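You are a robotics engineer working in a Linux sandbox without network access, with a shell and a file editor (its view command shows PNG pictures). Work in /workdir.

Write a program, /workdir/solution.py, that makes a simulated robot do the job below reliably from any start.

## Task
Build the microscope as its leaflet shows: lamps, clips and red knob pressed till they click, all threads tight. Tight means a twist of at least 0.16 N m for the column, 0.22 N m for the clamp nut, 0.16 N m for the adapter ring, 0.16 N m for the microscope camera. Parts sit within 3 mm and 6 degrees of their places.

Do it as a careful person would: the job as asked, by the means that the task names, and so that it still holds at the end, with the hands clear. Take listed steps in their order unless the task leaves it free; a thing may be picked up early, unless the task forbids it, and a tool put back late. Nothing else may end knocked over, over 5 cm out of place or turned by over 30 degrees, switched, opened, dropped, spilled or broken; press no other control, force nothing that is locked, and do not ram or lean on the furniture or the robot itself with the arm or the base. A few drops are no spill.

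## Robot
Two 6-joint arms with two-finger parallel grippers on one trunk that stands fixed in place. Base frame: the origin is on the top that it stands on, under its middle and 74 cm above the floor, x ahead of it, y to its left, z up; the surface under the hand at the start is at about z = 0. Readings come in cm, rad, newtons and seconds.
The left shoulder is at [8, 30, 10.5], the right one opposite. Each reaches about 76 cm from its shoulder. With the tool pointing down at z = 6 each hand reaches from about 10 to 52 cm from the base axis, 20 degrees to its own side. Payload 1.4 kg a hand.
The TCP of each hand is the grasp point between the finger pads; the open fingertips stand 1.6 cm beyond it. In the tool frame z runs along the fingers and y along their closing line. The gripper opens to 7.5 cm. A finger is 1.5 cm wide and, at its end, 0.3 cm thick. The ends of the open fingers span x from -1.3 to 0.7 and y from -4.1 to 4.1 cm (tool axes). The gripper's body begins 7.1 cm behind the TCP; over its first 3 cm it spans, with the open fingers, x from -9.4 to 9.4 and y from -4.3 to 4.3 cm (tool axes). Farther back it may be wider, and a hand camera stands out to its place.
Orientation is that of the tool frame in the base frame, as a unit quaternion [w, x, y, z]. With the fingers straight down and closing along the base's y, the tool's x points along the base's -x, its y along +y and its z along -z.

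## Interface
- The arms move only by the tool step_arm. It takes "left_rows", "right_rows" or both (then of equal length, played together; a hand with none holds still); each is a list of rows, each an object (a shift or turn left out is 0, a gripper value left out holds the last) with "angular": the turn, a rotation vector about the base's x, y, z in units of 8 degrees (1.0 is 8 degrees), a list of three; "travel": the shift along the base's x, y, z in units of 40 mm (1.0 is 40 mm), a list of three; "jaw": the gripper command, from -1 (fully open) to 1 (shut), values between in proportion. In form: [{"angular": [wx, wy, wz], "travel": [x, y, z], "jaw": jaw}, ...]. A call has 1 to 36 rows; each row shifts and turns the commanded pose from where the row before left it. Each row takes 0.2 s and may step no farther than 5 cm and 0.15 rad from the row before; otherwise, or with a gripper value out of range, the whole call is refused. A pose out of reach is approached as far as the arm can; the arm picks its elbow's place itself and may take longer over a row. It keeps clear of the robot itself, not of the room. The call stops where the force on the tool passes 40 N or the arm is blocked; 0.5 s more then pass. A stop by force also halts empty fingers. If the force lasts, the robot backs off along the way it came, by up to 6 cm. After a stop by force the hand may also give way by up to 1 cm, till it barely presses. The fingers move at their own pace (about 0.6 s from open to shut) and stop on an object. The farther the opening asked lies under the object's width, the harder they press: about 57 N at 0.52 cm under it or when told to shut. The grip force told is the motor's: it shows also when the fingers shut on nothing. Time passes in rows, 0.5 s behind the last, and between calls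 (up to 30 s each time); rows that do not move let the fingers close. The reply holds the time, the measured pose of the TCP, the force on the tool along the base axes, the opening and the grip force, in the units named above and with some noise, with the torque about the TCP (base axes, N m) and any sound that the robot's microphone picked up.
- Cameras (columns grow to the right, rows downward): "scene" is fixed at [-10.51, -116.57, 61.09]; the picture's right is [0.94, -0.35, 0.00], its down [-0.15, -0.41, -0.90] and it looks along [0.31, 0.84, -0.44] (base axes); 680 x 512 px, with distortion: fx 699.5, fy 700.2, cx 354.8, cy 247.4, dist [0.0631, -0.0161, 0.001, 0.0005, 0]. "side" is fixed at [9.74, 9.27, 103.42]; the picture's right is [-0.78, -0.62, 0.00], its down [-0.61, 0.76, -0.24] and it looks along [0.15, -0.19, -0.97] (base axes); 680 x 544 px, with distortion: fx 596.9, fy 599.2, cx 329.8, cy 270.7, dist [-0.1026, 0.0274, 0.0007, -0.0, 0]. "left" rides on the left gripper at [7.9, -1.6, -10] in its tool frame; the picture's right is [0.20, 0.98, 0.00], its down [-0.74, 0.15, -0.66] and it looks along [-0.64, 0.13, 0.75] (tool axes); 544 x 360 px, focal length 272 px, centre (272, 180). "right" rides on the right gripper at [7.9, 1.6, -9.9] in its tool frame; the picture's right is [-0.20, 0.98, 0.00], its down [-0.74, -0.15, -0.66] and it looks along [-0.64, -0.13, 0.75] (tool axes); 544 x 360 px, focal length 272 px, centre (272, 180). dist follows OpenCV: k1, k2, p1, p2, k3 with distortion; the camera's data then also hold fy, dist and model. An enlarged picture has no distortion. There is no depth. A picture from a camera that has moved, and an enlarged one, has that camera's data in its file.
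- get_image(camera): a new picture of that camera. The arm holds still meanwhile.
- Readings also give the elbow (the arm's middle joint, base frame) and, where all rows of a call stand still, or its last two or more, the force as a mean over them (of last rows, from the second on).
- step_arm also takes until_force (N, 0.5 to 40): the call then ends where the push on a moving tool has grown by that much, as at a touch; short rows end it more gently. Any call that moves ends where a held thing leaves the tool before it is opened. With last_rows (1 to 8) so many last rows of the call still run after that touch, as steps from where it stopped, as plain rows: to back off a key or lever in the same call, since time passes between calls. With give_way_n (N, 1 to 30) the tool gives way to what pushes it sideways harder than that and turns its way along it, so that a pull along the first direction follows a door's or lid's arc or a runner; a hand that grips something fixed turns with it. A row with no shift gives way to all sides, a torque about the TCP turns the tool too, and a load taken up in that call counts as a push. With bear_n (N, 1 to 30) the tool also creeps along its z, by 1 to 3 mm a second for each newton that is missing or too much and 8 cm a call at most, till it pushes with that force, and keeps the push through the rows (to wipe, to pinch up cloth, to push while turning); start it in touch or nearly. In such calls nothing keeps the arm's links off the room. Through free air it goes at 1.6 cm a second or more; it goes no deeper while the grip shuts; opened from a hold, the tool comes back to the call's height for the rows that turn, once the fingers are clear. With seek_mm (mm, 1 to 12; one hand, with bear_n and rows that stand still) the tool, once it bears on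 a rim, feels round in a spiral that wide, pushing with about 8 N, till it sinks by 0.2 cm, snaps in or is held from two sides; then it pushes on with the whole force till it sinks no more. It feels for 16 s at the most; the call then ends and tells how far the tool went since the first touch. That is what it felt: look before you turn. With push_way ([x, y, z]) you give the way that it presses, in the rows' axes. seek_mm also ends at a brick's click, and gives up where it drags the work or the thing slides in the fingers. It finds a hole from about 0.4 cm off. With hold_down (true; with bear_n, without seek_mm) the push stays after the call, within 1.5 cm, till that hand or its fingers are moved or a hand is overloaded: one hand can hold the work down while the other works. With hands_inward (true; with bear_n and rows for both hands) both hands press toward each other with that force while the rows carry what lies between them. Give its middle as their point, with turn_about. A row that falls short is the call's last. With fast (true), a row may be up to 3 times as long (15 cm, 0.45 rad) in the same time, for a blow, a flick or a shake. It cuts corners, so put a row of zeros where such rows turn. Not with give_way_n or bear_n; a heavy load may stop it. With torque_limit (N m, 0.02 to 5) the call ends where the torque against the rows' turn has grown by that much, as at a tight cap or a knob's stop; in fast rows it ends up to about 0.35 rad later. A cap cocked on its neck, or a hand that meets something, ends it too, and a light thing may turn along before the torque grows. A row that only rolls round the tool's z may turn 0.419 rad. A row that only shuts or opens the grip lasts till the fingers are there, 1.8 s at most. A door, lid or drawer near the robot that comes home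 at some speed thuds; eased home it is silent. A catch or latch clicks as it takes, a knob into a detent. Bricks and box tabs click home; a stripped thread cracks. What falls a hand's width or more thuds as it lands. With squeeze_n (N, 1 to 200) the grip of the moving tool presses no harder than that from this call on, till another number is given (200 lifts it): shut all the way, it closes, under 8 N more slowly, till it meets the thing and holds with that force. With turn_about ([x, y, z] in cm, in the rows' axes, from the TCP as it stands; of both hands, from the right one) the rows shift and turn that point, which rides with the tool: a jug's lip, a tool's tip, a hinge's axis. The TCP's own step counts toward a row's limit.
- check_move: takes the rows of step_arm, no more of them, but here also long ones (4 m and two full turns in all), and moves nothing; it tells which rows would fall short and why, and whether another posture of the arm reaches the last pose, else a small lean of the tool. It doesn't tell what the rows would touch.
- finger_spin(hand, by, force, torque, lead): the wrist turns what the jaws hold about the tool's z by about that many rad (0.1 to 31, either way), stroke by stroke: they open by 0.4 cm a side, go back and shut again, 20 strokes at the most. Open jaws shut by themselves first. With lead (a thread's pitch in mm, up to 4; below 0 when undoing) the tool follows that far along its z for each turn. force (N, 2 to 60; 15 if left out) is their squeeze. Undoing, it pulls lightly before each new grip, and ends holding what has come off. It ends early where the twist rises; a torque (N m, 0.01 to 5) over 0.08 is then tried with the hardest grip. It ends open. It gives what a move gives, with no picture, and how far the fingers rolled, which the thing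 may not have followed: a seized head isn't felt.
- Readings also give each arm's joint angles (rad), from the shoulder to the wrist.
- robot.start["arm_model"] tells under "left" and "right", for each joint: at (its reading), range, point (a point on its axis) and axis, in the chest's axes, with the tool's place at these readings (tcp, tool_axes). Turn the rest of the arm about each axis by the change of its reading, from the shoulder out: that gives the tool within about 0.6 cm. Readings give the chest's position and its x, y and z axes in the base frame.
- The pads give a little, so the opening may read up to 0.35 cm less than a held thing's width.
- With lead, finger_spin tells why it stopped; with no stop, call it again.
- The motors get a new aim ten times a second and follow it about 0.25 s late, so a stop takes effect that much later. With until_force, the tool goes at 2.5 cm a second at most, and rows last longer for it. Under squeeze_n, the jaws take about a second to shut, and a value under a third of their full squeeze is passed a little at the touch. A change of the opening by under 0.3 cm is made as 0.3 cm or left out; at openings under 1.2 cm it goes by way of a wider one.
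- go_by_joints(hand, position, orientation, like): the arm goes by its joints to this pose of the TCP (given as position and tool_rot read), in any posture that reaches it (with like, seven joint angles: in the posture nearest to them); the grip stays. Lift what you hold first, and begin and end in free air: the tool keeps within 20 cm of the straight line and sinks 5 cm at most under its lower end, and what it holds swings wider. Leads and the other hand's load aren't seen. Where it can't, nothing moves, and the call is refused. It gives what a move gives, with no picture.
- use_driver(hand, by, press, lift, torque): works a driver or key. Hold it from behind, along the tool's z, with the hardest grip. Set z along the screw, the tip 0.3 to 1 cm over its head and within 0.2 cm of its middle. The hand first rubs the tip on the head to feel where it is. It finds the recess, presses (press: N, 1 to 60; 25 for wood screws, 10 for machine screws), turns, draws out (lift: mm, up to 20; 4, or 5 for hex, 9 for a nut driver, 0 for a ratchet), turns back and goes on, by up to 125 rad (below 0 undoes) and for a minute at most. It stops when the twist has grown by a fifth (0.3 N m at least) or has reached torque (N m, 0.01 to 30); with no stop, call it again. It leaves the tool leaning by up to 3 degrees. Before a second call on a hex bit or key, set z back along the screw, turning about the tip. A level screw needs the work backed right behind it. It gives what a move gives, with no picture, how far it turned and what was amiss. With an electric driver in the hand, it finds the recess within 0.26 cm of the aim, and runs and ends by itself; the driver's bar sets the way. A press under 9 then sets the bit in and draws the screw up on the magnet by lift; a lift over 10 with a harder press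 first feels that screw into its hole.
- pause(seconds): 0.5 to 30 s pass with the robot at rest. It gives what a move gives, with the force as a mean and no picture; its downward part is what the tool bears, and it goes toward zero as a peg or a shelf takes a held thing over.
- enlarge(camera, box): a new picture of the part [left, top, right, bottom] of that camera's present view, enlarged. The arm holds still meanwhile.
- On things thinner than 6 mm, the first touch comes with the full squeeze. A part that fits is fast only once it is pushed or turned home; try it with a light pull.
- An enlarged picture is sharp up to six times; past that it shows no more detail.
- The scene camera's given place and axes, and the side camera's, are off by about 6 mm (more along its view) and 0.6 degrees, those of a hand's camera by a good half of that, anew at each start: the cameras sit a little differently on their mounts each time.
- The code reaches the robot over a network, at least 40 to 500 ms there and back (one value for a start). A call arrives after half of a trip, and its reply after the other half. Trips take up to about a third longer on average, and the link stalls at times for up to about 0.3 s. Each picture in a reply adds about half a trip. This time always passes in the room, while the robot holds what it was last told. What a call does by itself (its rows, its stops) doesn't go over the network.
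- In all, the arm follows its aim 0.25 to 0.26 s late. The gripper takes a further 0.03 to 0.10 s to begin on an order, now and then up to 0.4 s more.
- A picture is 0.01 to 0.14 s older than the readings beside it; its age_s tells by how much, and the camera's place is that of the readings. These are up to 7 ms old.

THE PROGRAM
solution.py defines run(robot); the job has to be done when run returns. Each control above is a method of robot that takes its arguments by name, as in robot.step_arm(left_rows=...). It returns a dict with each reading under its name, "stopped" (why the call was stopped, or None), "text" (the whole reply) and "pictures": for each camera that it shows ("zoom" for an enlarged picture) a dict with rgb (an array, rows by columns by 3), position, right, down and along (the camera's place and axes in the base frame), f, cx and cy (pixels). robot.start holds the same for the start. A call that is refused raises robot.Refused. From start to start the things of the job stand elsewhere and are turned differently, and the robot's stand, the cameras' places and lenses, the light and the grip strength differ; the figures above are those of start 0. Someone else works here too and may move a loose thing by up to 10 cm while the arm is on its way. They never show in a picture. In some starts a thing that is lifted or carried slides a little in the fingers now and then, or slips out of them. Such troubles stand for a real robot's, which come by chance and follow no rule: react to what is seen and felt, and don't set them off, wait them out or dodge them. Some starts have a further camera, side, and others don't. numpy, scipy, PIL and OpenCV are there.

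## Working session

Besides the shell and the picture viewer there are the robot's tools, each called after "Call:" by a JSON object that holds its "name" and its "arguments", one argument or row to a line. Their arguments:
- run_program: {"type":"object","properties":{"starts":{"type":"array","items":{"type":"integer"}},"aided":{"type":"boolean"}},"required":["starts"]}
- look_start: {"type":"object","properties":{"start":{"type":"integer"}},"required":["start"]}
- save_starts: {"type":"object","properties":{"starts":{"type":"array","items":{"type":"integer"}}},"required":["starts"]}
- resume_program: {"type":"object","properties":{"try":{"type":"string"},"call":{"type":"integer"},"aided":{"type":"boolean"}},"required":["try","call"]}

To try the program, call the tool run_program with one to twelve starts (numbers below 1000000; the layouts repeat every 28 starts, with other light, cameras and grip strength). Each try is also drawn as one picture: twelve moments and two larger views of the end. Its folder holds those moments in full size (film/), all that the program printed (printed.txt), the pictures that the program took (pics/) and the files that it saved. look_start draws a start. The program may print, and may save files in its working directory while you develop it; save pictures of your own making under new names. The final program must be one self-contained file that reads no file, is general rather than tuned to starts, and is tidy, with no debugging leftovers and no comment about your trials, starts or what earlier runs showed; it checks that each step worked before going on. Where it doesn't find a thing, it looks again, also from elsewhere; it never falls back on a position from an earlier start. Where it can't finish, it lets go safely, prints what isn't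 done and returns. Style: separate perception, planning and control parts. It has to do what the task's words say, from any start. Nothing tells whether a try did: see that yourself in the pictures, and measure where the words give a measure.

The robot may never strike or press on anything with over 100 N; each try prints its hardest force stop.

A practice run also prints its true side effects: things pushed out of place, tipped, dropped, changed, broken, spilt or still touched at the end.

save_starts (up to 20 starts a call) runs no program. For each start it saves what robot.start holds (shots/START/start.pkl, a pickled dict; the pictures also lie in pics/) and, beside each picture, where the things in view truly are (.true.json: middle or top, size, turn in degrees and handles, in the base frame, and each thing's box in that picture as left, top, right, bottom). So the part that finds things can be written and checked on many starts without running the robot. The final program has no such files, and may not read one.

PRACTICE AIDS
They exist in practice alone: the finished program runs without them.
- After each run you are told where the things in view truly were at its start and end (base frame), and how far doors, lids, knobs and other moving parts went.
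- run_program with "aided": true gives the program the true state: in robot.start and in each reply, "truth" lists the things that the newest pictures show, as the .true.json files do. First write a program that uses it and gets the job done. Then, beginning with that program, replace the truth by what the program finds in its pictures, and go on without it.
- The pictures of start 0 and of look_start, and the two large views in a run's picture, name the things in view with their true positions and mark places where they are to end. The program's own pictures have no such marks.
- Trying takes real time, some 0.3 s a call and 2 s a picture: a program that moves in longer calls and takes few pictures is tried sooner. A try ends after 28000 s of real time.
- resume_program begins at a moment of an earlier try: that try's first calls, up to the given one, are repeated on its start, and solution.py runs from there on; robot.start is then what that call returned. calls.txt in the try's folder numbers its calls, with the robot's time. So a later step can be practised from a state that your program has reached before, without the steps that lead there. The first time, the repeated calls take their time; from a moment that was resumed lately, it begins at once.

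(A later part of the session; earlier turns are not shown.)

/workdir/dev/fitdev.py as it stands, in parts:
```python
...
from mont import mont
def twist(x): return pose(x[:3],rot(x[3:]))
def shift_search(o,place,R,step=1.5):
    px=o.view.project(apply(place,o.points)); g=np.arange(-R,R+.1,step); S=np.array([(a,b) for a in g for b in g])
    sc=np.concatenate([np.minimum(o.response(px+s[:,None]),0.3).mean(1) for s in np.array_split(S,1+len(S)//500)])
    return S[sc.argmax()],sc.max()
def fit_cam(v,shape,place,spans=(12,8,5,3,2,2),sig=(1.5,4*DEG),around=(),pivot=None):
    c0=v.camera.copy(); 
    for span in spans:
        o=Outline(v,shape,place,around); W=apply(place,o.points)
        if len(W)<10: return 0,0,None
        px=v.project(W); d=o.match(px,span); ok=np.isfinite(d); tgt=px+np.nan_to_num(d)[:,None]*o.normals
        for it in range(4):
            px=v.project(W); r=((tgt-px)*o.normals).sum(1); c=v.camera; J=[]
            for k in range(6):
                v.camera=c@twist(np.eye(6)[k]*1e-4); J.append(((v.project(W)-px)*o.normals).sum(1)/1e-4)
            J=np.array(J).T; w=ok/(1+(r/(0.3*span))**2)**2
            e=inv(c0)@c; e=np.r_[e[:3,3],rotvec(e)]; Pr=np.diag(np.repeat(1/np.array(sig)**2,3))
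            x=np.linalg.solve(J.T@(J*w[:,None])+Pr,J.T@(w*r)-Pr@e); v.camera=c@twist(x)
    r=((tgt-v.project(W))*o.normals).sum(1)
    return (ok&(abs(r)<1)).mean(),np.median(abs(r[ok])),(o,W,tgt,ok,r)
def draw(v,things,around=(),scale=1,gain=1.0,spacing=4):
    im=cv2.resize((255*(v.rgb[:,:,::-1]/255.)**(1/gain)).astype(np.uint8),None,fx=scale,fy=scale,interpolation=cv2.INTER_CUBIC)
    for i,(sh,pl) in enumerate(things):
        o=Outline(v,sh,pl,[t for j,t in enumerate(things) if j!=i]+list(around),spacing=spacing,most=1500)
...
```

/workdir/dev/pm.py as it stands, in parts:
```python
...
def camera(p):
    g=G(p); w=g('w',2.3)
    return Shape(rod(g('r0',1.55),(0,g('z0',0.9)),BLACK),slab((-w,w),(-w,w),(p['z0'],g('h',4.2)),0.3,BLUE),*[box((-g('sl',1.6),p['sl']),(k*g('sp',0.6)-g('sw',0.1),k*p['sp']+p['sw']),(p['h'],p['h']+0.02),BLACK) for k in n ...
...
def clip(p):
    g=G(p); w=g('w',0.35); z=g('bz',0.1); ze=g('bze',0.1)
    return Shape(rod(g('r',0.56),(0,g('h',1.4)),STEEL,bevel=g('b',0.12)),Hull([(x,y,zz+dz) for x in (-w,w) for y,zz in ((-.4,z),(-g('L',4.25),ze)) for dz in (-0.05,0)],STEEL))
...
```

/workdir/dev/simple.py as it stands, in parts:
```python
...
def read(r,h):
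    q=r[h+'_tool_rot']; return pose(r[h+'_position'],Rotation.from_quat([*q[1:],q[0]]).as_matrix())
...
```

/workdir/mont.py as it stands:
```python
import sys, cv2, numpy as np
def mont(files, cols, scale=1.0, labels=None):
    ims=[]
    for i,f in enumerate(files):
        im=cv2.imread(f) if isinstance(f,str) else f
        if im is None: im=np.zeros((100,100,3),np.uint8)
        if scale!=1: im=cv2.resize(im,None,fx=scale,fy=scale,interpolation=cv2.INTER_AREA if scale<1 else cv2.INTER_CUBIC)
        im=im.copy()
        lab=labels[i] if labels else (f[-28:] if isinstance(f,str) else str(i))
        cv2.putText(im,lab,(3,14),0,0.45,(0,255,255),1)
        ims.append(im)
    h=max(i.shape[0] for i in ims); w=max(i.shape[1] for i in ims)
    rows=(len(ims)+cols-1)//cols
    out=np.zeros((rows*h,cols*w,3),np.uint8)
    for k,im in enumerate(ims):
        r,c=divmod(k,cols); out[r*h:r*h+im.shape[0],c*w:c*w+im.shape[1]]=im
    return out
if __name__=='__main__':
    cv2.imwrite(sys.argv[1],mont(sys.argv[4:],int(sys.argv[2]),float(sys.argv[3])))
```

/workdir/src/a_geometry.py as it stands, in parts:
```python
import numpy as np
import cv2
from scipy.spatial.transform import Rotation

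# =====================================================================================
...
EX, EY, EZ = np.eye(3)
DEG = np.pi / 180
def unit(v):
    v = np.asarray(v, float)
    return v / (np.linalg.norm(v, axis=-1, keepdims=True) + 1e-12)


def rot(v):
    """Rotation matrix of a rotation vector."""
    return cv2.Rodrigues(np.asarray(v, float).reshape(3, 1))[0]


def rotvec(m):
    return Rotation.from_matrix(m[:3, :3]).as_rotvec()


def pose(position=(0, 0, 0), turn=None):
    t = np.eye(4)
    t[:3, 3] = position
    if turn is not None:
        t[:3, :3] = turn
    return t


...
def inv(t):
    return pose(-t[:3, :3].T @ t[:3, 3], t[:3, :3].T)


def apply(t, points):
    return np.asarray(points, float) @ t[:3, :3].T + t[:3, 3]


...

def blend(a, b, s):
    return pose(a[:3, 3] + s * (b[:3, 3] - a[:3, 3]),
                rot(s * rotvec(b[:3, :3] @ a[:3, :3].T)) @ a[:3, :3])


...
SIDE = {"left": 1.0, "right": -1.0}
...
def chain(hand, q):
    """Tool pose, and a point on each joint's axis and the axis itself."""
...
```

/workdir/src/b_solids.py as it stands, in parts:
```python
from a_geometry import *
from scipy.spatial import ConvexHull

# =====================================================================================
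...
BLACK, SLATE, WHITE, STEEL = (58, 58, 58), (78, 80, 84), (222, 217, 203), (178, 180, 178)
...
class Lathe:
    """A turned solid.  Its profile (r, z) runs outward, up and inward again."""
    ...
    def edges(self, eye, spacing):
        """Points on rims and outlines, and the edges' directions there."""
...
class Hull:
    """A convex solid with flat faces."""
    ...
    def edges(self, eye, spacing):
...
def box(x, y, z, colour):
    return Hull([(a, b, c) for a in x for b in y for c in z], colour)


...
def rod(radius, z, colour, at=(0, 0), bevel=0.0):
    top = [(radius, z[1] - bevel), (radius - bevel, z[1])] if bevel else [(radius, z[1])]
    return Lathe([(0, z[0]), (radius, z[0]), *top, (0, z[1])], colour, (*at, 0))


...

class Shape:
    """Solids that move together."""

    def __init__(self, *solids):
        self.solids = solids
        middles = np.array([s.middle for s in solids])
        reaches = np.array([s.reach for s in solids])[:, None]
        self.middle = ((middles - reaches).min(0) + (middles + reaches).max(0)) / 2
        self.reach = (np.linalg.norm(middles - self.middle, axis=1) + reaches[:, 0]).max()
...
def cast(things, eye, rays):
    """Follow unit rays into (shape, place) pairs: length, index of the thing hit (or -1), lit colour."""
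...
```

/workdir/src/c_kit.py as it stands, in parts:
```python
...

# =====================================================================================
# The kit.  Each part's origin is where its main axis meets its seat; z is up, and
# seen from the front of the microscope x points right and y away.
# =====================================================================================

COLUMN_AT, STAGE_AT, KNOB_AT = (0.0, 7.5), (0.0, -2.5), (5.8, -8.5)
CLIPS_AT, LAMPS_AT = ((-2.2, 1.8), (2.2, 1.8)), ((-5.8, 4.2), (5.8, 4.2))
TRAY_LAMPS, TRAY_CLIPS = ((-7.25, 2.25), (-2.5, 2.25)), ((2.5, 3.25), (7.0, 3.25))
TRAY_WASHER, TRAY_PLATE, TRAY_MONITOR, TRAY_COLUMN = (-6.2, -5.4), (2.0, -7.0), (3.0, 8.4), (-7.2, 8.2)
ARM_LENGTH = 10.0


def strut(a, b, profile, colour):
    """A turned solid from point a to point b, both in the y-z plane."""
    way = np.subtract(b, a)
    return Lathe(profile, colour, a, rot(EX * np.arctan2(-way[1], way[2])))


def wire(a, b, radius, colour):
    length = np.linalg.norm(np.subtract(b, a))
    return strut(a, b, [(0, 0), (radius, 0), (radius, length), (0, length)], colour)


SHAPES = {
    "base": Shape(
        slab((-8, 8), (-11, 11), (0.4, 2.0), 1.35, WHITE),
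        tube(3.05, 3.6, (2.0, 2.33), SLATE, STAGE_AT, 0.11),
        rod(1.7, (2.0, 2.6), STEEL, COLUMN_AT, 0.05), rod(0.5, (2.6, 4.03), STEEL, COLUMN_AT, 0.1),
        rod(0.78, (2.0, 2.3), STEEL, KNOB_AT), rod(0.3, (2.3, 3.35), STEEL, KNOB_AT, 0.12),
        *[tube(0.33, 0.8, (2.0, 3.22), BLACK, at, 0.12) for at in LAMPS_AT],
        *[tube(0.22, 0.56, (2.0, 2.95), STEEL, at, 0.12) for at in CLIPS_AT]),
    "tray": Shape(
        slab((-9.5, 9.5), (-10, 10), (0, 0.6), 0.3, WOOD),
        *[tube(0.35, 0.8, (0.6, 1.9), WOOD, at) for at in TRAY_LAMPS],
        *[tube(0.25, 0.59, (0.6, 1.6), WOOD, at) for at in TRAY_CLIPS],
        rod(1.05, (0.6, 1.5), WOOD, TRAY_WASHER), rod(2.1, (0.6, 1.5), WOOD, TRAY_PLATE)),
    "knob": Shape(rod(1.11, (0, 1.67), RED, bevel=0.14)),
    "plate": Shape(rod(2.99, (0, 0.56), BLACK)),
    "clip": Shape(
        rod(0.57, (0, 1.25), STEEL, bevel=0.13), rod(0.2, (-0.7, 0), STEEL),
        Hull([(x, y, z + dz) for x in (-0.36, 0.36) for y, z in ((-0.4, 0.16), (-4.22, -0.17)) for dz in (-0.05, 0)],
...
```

```bash
cd /workdir; python - <<'E'
import re
s=open('src/a_geometry.py').read()
s=s.replace('''import numpy as np
import cv2
from scipy.spatial.transform import Rotation
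''','''from functools import lru_cache

import cv2
import numpy as np
from scipy.spatial import ConvexHull, cKDTree
from scipy.spatial.transform import Rotation
''')
s=s.replace('''def blend(a, b, s):''','''def twist(x):
    """The pose of a small shift x[:3] and turn x[3:]."""
    return pose(x[:3], rot(x[3:]))


def untwist(t):
    return np.r_[t[:3, 3], rotvec(t)]


def carry(t):
    """The 6 x 6 matrix that takes a twist out of the frame t."""
    r, (x, y, z) = t[:3, :3], t[:3, 3]
    return np.block([[r, np.array([[0, -z, y], [z, 0, -x], [-y, x, 0]]) @ r], [np.zeros((3, 3)), r]])


def frame_along(a, b):
    """A frame at a whose z points to b."""
    z = unit(np.subtract(b, a))
    x = unit(np.cross(EY if abs(z[1]) < 0.9 else EX, z))
    return pose(a, np.array([x, np.cross(z, x), z]).T)


def blend(a, b, s):''')
s+='''

def gravity_torques(hand, q):
    """The torque (N m) that the arm's weight puts on each joint."""
    tool, points, axes = chain(hand, q)
    middles = np.array([(points[1] + points[2]) / 2, (points[2] + points[3]) / 2, points[3], points[4],
                        points[4] + 5 * tool[:3, 2]])
    weights = np.array([1.2, 1.0, 0.45, 0.4, 0.6])[:, None] * 0.0981
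    return np.array([axes[j] @ np.cross((weights * (middles - points[j]))[max(j - 1, 0):].sum(0), -EZ)
                     for j in range(6)])
'''
open('src/a_geometry.py','w').write(s)
s=open('src/b_solids.py').read().replace("from scipy.spatial import ConvexHull\n","")
s=s.replace('''class Shape:''','''def wire(a, b, radius, colour):
    length, frame = np.linalg.norm(np.subtract(b, a)), frame_along(a, b)
    return Lathe([(0, 0), (radius, 0), (radius, length), (0, length)], colour, a, frame[:3, :3])


class Shape:''')
open('src/b_solids.py','w').write(s)
s=open('src/c_kit.py').read()
s=s[:s.index('def strut')].rstrip()+'\n\n'+s[s.index('SHAPES = {'):]
s+='''

# =====================================================================================
# The robot's own shape.  Hand parts are in the tool frame.
# =====================================================================================

OPEN = 7.5
FINGER_TIP = [(0.61, 0, 1.44), (0.61, 0.29, 1.44), (-0.57, 0, 1.44), (-0.57, 0.29, 1.44)]
FINGER_WAIST = [(0.5, 0.04, -0.84), (0.5, 0.73, -0.84), (-2.53, 0.04, -0.84), (-2.53, 0.45, -0.84)]
FINGER_ROOT = [(0.71, 0.38, -5.7), (0.71, 2.49, -5.7), (-7.17, 0.44, -5.7), (-7.17, 1.68, -5.7)]
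CAMERA_MOUNT = {
    "left": pose((7.896, -1.64, -10.035), Rotation.from_matrix(np.transpose(
        [(0.203, 0.9792, 0), (-0.7385, 0.1531, -0.6566), (-0.643, 0.1332, 0.7542)])).as_matrix()),
    "right": pose((7.901, 1.629, -9.914), Rotation.from_matrix(np.transpose(
        [(-0.2027, 0.9792, 0), (-0.7385, -0.1529, -0.6567), (-0.6431, -0.1331, 0.7542)])).as_matrix())}
LINK_RADIUS = 3.6


def camera_stalk(hand):
    return np.array([(-1.6, -0.5 * SIDE[hand], -13.0), (8.9, -1.8 * SIDE[hand], -11.1)])


@lru_cache(64)
def fingers_shape(opening):
    return Shape(*[Hull((np.array(corners) + (0, opening / 2, 0)) * (1, side, 1), BLACK) for side in (-1, 1)
                   for corners in (FINGER_TIP + FINGER_WAIST, FINGER_WAIST + FINGER_ROOT)])


@lru_cache(64)
def palm_shape(opening):
    half = max(4.7, opening / 2 + 2.6)
    return Shape(box((-9.4, 0.9), (-half, half), (-8.5, -5.3), BLACK), rod(2.9, (-19.5, -8.5), BLACK, (-4.4, 0)),
                 box((-9.4, -7.3), (-2, 2), (-11.5, -8.5), BLACK))


@lru_cache(2)
def camera_shape(hand):
    root, end = camera_stalk(hand)
    return Shape(wire(root, end, 0.7, BLACK), wire(end - (1.5, 0, 0), end + (1.5, 0, 0), 1.8, BLACK))


@lru_cache(8)
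def link_shape(length):
    return Shape(rod(LINK_RADIUS, (-3, length + 3), BLACK))


def arm_things(hand, q):
    """The links of an arm as (shape, place) pairs."""
    points = chain(hand, q)[1][:5]
    return [(link_shape(round(np.linalg.norm(b - a))), frame_along(a, b)) for a, b in zip(points, points[1:])]
'''
open('src/c_kit.py','w').write(s)
E
cat > src/d_sight.py <<'E'
from c_kit import *

# =====================================================================================
# Perception, part 1: pictures, and shapes fitted to their edges.
# =====================================================================================


class View:
    """One picture of a hand's camera."""

    def __init__(self, picture, hand, camera, hidden_by=()):
        self.rgb, self.hand, self.camera, self.hidden_by = picture["rgb"], hand, camera, list(hidden_by)
        self.f, self.centre = float(picture["f"]), np.array([picture["cx"], picture["cy"]]) - 0.5
        self.size = np.array(self.rgb.shape[1::-1])
        self.tone = cv2.GaussianBlur(np.log(self.rgb.astype(np.float32) + 25), (0, 0), 0.8)
        self.level = cv2.GaussianBlur(self.rgb.astype(np.float32) / 255, (0, 0), 0.7)

    def reduced(self, times):
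        small = cv2.resize(self.rgb, None, fx=1 / times, fy=1 / times, interpolation=cv2.INTER_AREA)
        cx, cy = (self.centre + 0.5) / times
        return View(dict(rgb=small, f=self.f / times, cx=cx, cy=cy), self.hand, self.camera, self.hidden_by)

    def project(self, points):
        c = apply(inv(self.camera), points)
        return self.centre + self.f * c[..., :2] / np.maximum(c[..., 2:], 1e-3)

    def rays(self, pixels):
        return unit(np.c_[(pixels - self.centre) / self.f, np.ones(len(pixels))]) @ self.camera[:3, :3].T

    def inside(self, pixels, margin=2):
        return ((pixels > margin) & (pixels < self.size - 1 - margin)).all(-1)

    def sample(self, pixels, image=None):
        image = self.tone if image is None else image
        flat = pixels.reshape(-1, 2).astype(np.float32)
        padded = np.vstack([flat, np.zeros((-len(flat) % 1024 or 1024, 2), np.float32)]).reshape(-1, 1024, 2)
        values = cv2.remap(image, padded, None, cv2.INTER_LINEAR, borderMode=cv2.BORDER_REPLICATE)
        return values.reshape(padded.size // 2, -1)[:len(flat)].reshape(*pixels.shape[:-1], values[0, 0].size)

    def motion(self, place, points):
        """How the pixels of a thing's points move with a twist of the thing: (point, 2, 6)."""
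        local = inv(self.camera) @ place
        c = apply(local, points)
        slope = np.zeros((len(c), 2, 3))
        slope[:, 0, 0] = slope[:, 1, 1] = 1
        slope[:, :, 2] = -c[:, :2] / c[:, 2:]
        slope = (slope * self.f / c[:, 2, None, None]) @ local[:3, :3]
        return np.concatenate([slope, np.cross(points[:, None], slope)], axis=2)

    def pixel_size(self, point):
        """The length that a pixel spans at a point."""
        return max(apply(inv(self.camera), point)[2], 5.0) / self.f


class Outline:
    """The edges of a shape that should show in a view, with the colour step expected at each."""

    def __init__(self, view, shape, place, around=(), most=300, rim_only=False):
        eye, scale = view.camera[:3, 3], view.pixel_size(apply(place, shape.middle))
        points, tangents = shape.edges(place, eye, 3.0 * scale)
        keep = np.flatnonzero(view.inside(view.project(apply(place, points)), 4))
        keep = keep[thinned(len(keep), 3 * most)]
        points, tangents = points[keep], tangents[keep]
        world = apply(place, points)
        pixels = view.project(world)
        normals = unit(view.project(world + 0.01 * tangents @ place[:3, :3].T) - pixels)[:, ::-1] * (1, -1)
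        probes = np.vstack([pixels + k * normals for k in (0, -1.2, 1.2, -2.6, 2.6)])
        things = [(shape, place), *around, *view.hidden_by]
        length, which, colour = (a.reshape(5, len(points), *a.shape[1:]) for a in cast(things, eye, view.rays(probes)))
        depth = np.linalg.norm(world - eye, axis=1)
        covered = (which[1:] > 0) & (length[1:] < depth - 0.3 - 6 * scale)
        seen = (length[0] > depth - 0.06 - 2 * scale) & ~covered.any(0)
        tone = np.log(colour + 25)
        step = tone[2] - tone[1]
        steady = (np.abs(tone[3] - tone[1]).max(1) < 0.12) & (np.abs(tone[4] - tone[2]).max(1) < 0.12)
        free = (which[1] < 0) != (which[2] < 0)
        dark = np.where((which[1] < 0)[:, None], colour[2], colour[1]).max(1) < 90
        step[free] = np.where(dark[free, None], np.where(which[1, free] < 0, -0.5, 0.5)[:, None], 0)
        strength = np.linalg.norm(step, axis=1)
        jump = np.abs(np.minimum(length[1], 1e3) - np.minimum(length[2], 1e3)) > 0.6 + 12 * scale
        plain = free if rim_only else free | (strength > 0.2) | jump & (strength > 0.1)
        keep = np.flatnonzero(seen & steady & plain)
        keep = keep[thinned(len(keep), most)]
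        self.view, self.points, self.normals = view, points[keep], normals[keep]
        self.step = np.where((strength[keep] > 0.45)[:, None], unit(step[keep]), 0)

    def strength(self, change):
        return np.where(self.step.any(1), np.maximum((change * self.step).sum(-1), 0), np.linalg.norm(change, axis=-1))

    def response(self, pixels):
        """How well, from 0 to 1, the picture shows each edge at these pixels (..., edge, 2)."""
        change = self.view.sample(pixels + 0.8 * self.normals) - self.view.sample(pixels - 0.8 * self.normals)
        return np.minimum(self.strength(change) / 0.2, 1)

    def match(self, pixels, span):
        """For each edge the offset along its normal of the likeliest step in the picture (nan if none)."""
        offsets = np.arange(-np.ceil(span) - 1, np.ceil(span) + 1.01, 0.5)
        spots = pixels + offsets[:, None, None] * self.normals
        along, level = self.normals[:, ::-1] * (1, -1), self.view.level
        r = self.strength(sum(self.view.sample(spots + k * along + 0.8 * self.normals, level)
                              - self.view.sample(spots + k * along - 0.8 * self.normals, level) for k in (-1, 0, 1)) / 3)
        peak = (r[1:-1] >= r[:-2]) & (r[1:-1] > r[2:]) & (r[1:-1] > 0.022)
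        near = np.exp(-0.5 * (offsets[1:-1, None] / (0.6 * span + 0.5)) ** 2)
        merit = np.where(peak, np.sqrt(np.minimum(r[1:-1], 0.25)) * near, 0)
        best, column = merit.argmax(0) + 1, np.arange(len(pixels))
        a, b, c = r[best - 1, column], r[best, column], r[best + 1, column]
        found = offsets[best] + 0.25 * (a - c) / np.minimum(a - 2 * b + c, -1e-9)
        return np.where(merit.max(0) > 0, found, np.nan)


def thinned(count, most):
    return np.linspace(0, count - 1, min(count, most)).astype(int)


class Fit:
    """A shape's place as a picture shows it, starting from a guess and the guess's covariance.

    place is the result, information and pull its weight and gradient as twists of the shape, share the part
    of its edges that were found, and surprise how far it lies from the guess in standard deviations."""

    def __init__(self, view, shape, guess, doubt, around=(), rim_only=False):
        self.view, self.place, self.share, self.count, self.surprise = view, guess, 0.0, 0, 0.0
        scale = view.pixel_size(apply(guess, shape.middle))
        self.tolerance = max(1.0, 0.035 / scale)
        outline = Outline(view, shape, guess, around, 150, rim_only)
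        if len(outline.points) < 12:
            return
        weight = np.linalg.inv(doubt + 1e-9 * np.eye(6))
        span = self.slide(outline, doubt)
        for span in np.geomspace(max(span, 3 * self.tolerance), 2 * self.tolerance, 3 if span < 7 else 5):
            outline = Outline(view, shape, self.place, around, 300, rim_only)
            if len(outline.points) < 12:
                return
            offsets = outline.match(view.project(apply(self.place, outline.points)), span)
            slopes = np.einsum("ni,nij->nj", outline.normals, view.motion(self.place, outline.points))
            found, offsets = np.isfinite(offsets), np.nan_to_num(offsets)
            away, x = untwist(inv(guess) @ self.place), np.zeros(6)
            for width in (0.6, 0.4, 0.3, 0.3):
                w = found / (1 + ((offsets - slopes @ x) / (width * span)) ** 2) ** 2 / (0.45 * span) ** 2
                self.information = slopes.T @ (slopes * w[:, None])
                x = np.linalg.solve(self.information + weight, slopes.T @ (w * offsets) - weight @ away)
            self.place, misses = self.place @ twist(x), offsets - slopes @ x
        self.pull, self.count = slopes.T @ (w * misses), len(misses)
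        self.share = (found & (np.abs(misses) < self.tolerance)).mean()
        self.surprise = np.sqrt((away + x) @ weight @ (away + x))
        self.blur(shape, scale)

    def slide(self, outline, doubt):
        """Shift the outline over the picture to its best spot; tells how many pixels edges may still be off."""
        view, middle = self.view, outline.points.mean(0, keepdims=True)
        motion = view.motion(self.place, middle)[0]
        spread = motion @ doubt @ motion.T + np.eye(2) * 0.25
        reach = min(3.2 * np.sqrt(np.linalg.eigvalsh(spread)[1]), 70)
        if reach > 3.5:
            line = np.arange(-reach, reach + 0.1, max(1.3, reach / 30))
            shifts = np.stack(np.meshgrid(line, line), -1).reshape(-1, 2)
            odds = np.einsum("ni,ij,nj->n", shifts, np.linalg.inv(spread), shifts)
            shifts, odds = shifts[odds < 12], odds[odds < 12]
            pixels = view.project(apply(self.place, outline.points))
            merit = outline.response(pixels + shifts[:, None]).mean(1) - 0.008 * odds
            gain = doubt @ motion.T @ np.linalg.inv(spread + np.eye(2))
            self.place = self.place @ twist(doubt @ motion.T @ np.linalg.solve(spread, shifts[merit.argmax()]))
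            doubt = doubt - gain @ motion @ doubt
        slopes = np.einsum("ni,nij->nj", outline.normals, view.motion(self.place, outline.points))
        return min(2.5 * np.sqrt(np.einsum("ni,ij,nj->n", slopes, doubt, slopes).max()), 14)

    def blur(self, shape, scale):
        """Allow for errors that all edges share: those of the shape's measures and of the picture's sharpness."""
        sight = shape.middle - apply(inv(self.place), self.view.camera[:3, 3])
        slack = np.hypot(0.012, 0.12 * scale)
        floor = np.diag(np.repeat([slack, 1.3 * slack / shape.reach], 3) ** 2)
        floor[:3, :3] += np.outer(sight, sight) * (1.3 * slack / shape.reach) ** 2
        about = carry(pose(shape.middle))
        soften = np.linalg.inv(np.eye(6) + self.information @ about @ floor @ about.T)
        self.information, self.pull = soften @ self.information, soften @ self.pull
E
cat > src/e_belief.py <<'E'
from d_sight import *

# =====================================================================================
# Perception, part 2: one Kalman filter over the arms' errors and the places of things.
# =====================================================================================


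def spread(shift, turn):
    """Covariance of a twist from standard deviations (cm, degrees), each one number or three."""
    return np.diag(np.r_[np.broadcast_to(shift, 3), np.broadcast_to(turn, 3) * DEG] ** 2)


class ArmError:
    """True joint angles less read ones: offsets, sag under weight, play, and a rest that drifts with posture."""

    DRIFT = np.array([0.05, 0.05, 0.05, 0.08, 0.08, 0.08]) * DEG
    DOUBT = np.r_[np.array([1.2, 1.5, 1.5, 2.0, 2.0, 2.0, 0.1, 0.15, 0.5, 0.5, 0.1, 0.05, 0.05]) * DEG, DRIFT]
    FREE_JOINTS = [0, 4, 5]

    def __init__(self, hand):
        self.hand, self.q, self.side_of_play = hand, None, np.zeros(6)
        self.x = np.zeros(len(self.DOUBT))

    def terms(self, q):
        eye = np.eye(6)
        return np.c_[eye, np.diag(gravity_torques(self.hand, q))[:, 1:5],
                     np.diag(-self.side_of_play)[:, self.FREE_JOINTS], eye]

    def true_joints(self, q=None):
        q = self.q if q is None else q
        return q + self.terms(q) @ self.x

    def read_joints(self, true):
        q = true - self.terms(true) @ self.x
        return true - self.terms(q) @ self.x

    def slopes(self):
        _, points, axes = chain(self.hand, self.true_joints())
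        return np.c_[np.cross(points, axes), axes].T @ self.terms(self.q)


class Belief:
    """Frames hang on each other, on the table (None) or on a wrist (the hand's name)."""

    def __init__(self):
        self.cov, self.slots = np.zeros((0, 0)), {}
        self.local, self.parent = {}, {}
        self.errors = {hand: ArmError(hand) for hand in SIDE}
        self.opening = dict.fromkeys(SIDE, OPEN)
        for hand in SIDE:
            self.renew(hand, np.diag(ArmError.DOUBT ** 2))
            self.put(hand + " fingers", np.eye(4), spread(0.04, 0.1), hand)
            self.put(hand + " eye", CAMERA_MOUNT[hand], spread((0.19, 0.19, 0.42), 0.25), hand)

    def renew(self, name, cov):
        if name not in self.slots:
            self.slots[name] = slice(len(self.cov), len(self.cov) + len(cov))
            self.cov = np.pad(self.cov, (0, len(cov)))
        slot = self.slots[name]
        self.cov[slot], self.cov[:, slot] = 0, 0
        self.cov[slot, slot] = cov

    def put(self, name, local, doubt, parent=None):
        """Set a frame afresh on its parent."""
        self.renew(name, doubt)
        self.local[name], self.parent[name] = local, parent

    def hang(self, name, parent):
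        """Hang a frame on another parent where it is."""
        change = self.slopes(name, parent)
        self.local[name], self.parent[name] = inv(self.place(parent)) @ self.place(name), parent
        slot = self.slots[name]
        self.cov[slot] = change @ self.cov
        self.cov[:, slot] = self.cov @ change.T

    def loosen(self, name, doubt):
        self.cov[self.slots[name], self.slots[name]] += doubt

    def forget(self, name):
        self.local.pop(name, None)

    def knows(self, name):
        return name in self.local

    def place(self, name):
        if name is None:
            return np.eye(4)
        if name in SIDE:
            return chain(name, self.errors[name].true_joints())[0]
        return self.place(self.parent[name]) @ self.local[name]

    def world_slopes(self, name):
        slopes = np.zeros((6, len(self.cov)))
        while name is not None and name not in SIDE:
            slopes[:, self.slots[name]] = carry(self.place(name))
            name = self.parent[name]
        if name is not None:
            slopes[:, self.slots[name]] = self.errors[name].slopes()
        return slopes

    def slopes(self, name, seen_from):
        """How the state moves a frame against another one, as a twist of the first."""
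        return carry(inv(self.place(name))) @ (self.world_slopes(name) - self.world_slopes(seen_from))

    def doubt(self, name, seen_from):
        slopes = self.slopes(name, seen_from)
        return slopes @ self.cov @ slopes.T

    def read_joints(self, hand, q):
        error = self.errors[hand]
        if error.q is not None:
            error.side_of_play = np.clip(error.side_of_play + (q - error.q) / (0.15 * DEG), -1, 1)
            kept = np.exp(-np.abs(q - error.q) / 0.25 - np.abs(q - error.q).max() / 0.6)
            rows = np.arange(self.slots[hand].stop - 6, self.slots[hand].stop)
            error.x[-6:] *= kept
            self.cov[rows] *= kept[:, None]
            self.cov[:, rows] *= kept
            self.cov[rows, rows] += (1 - kept ** 2) * ArmError.DRIFT ** 2 + (q != error.q) * 0.0003 ** 2
        error.q = q

    def shift(self, x):
        for name, slot in self.slots.items():
            if name in SIDE:
                self.errors[name].x += x[slot]
            elif name in self.local:
                self.local[name] = self.local[name] @ twist(x[slot])

    def fuse(self, name, seen_from, relative, information, pull=np.zeros(6)):
        """Take in a measurement of a frame's place in another frame."""
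        total = np.zeros(len(self.cov))
        for _ in range(3):
            slopes = self.slopes(name, seen_from)
            miss = untwist(inv(self.place(name)) @ self.place(seen_from) @ relative) + slopes @ total
            gain = self.cov @ slopes.T @ np.linalg.inv(np.eye(6) + information @ slopes @ self.cov @ slopes.T)
            step = gain @ (information @ miss + pull) - total
            self.shift(step)
            total += step
        self.cov = self.cov - gain @ information @ slopes @ self.cov
        self.cov = (self.cov + self.cov.T) / 2
E
```

```text
(no output)
```

```bash
cd /workdir; python mont.py v/a.png 4 0.62 shots/{1,4,5,7,13,15,19,26}/pics/000_side.png shots/{1,5,15,26}/pics/000_scene.png
```

```text
(no output)
```

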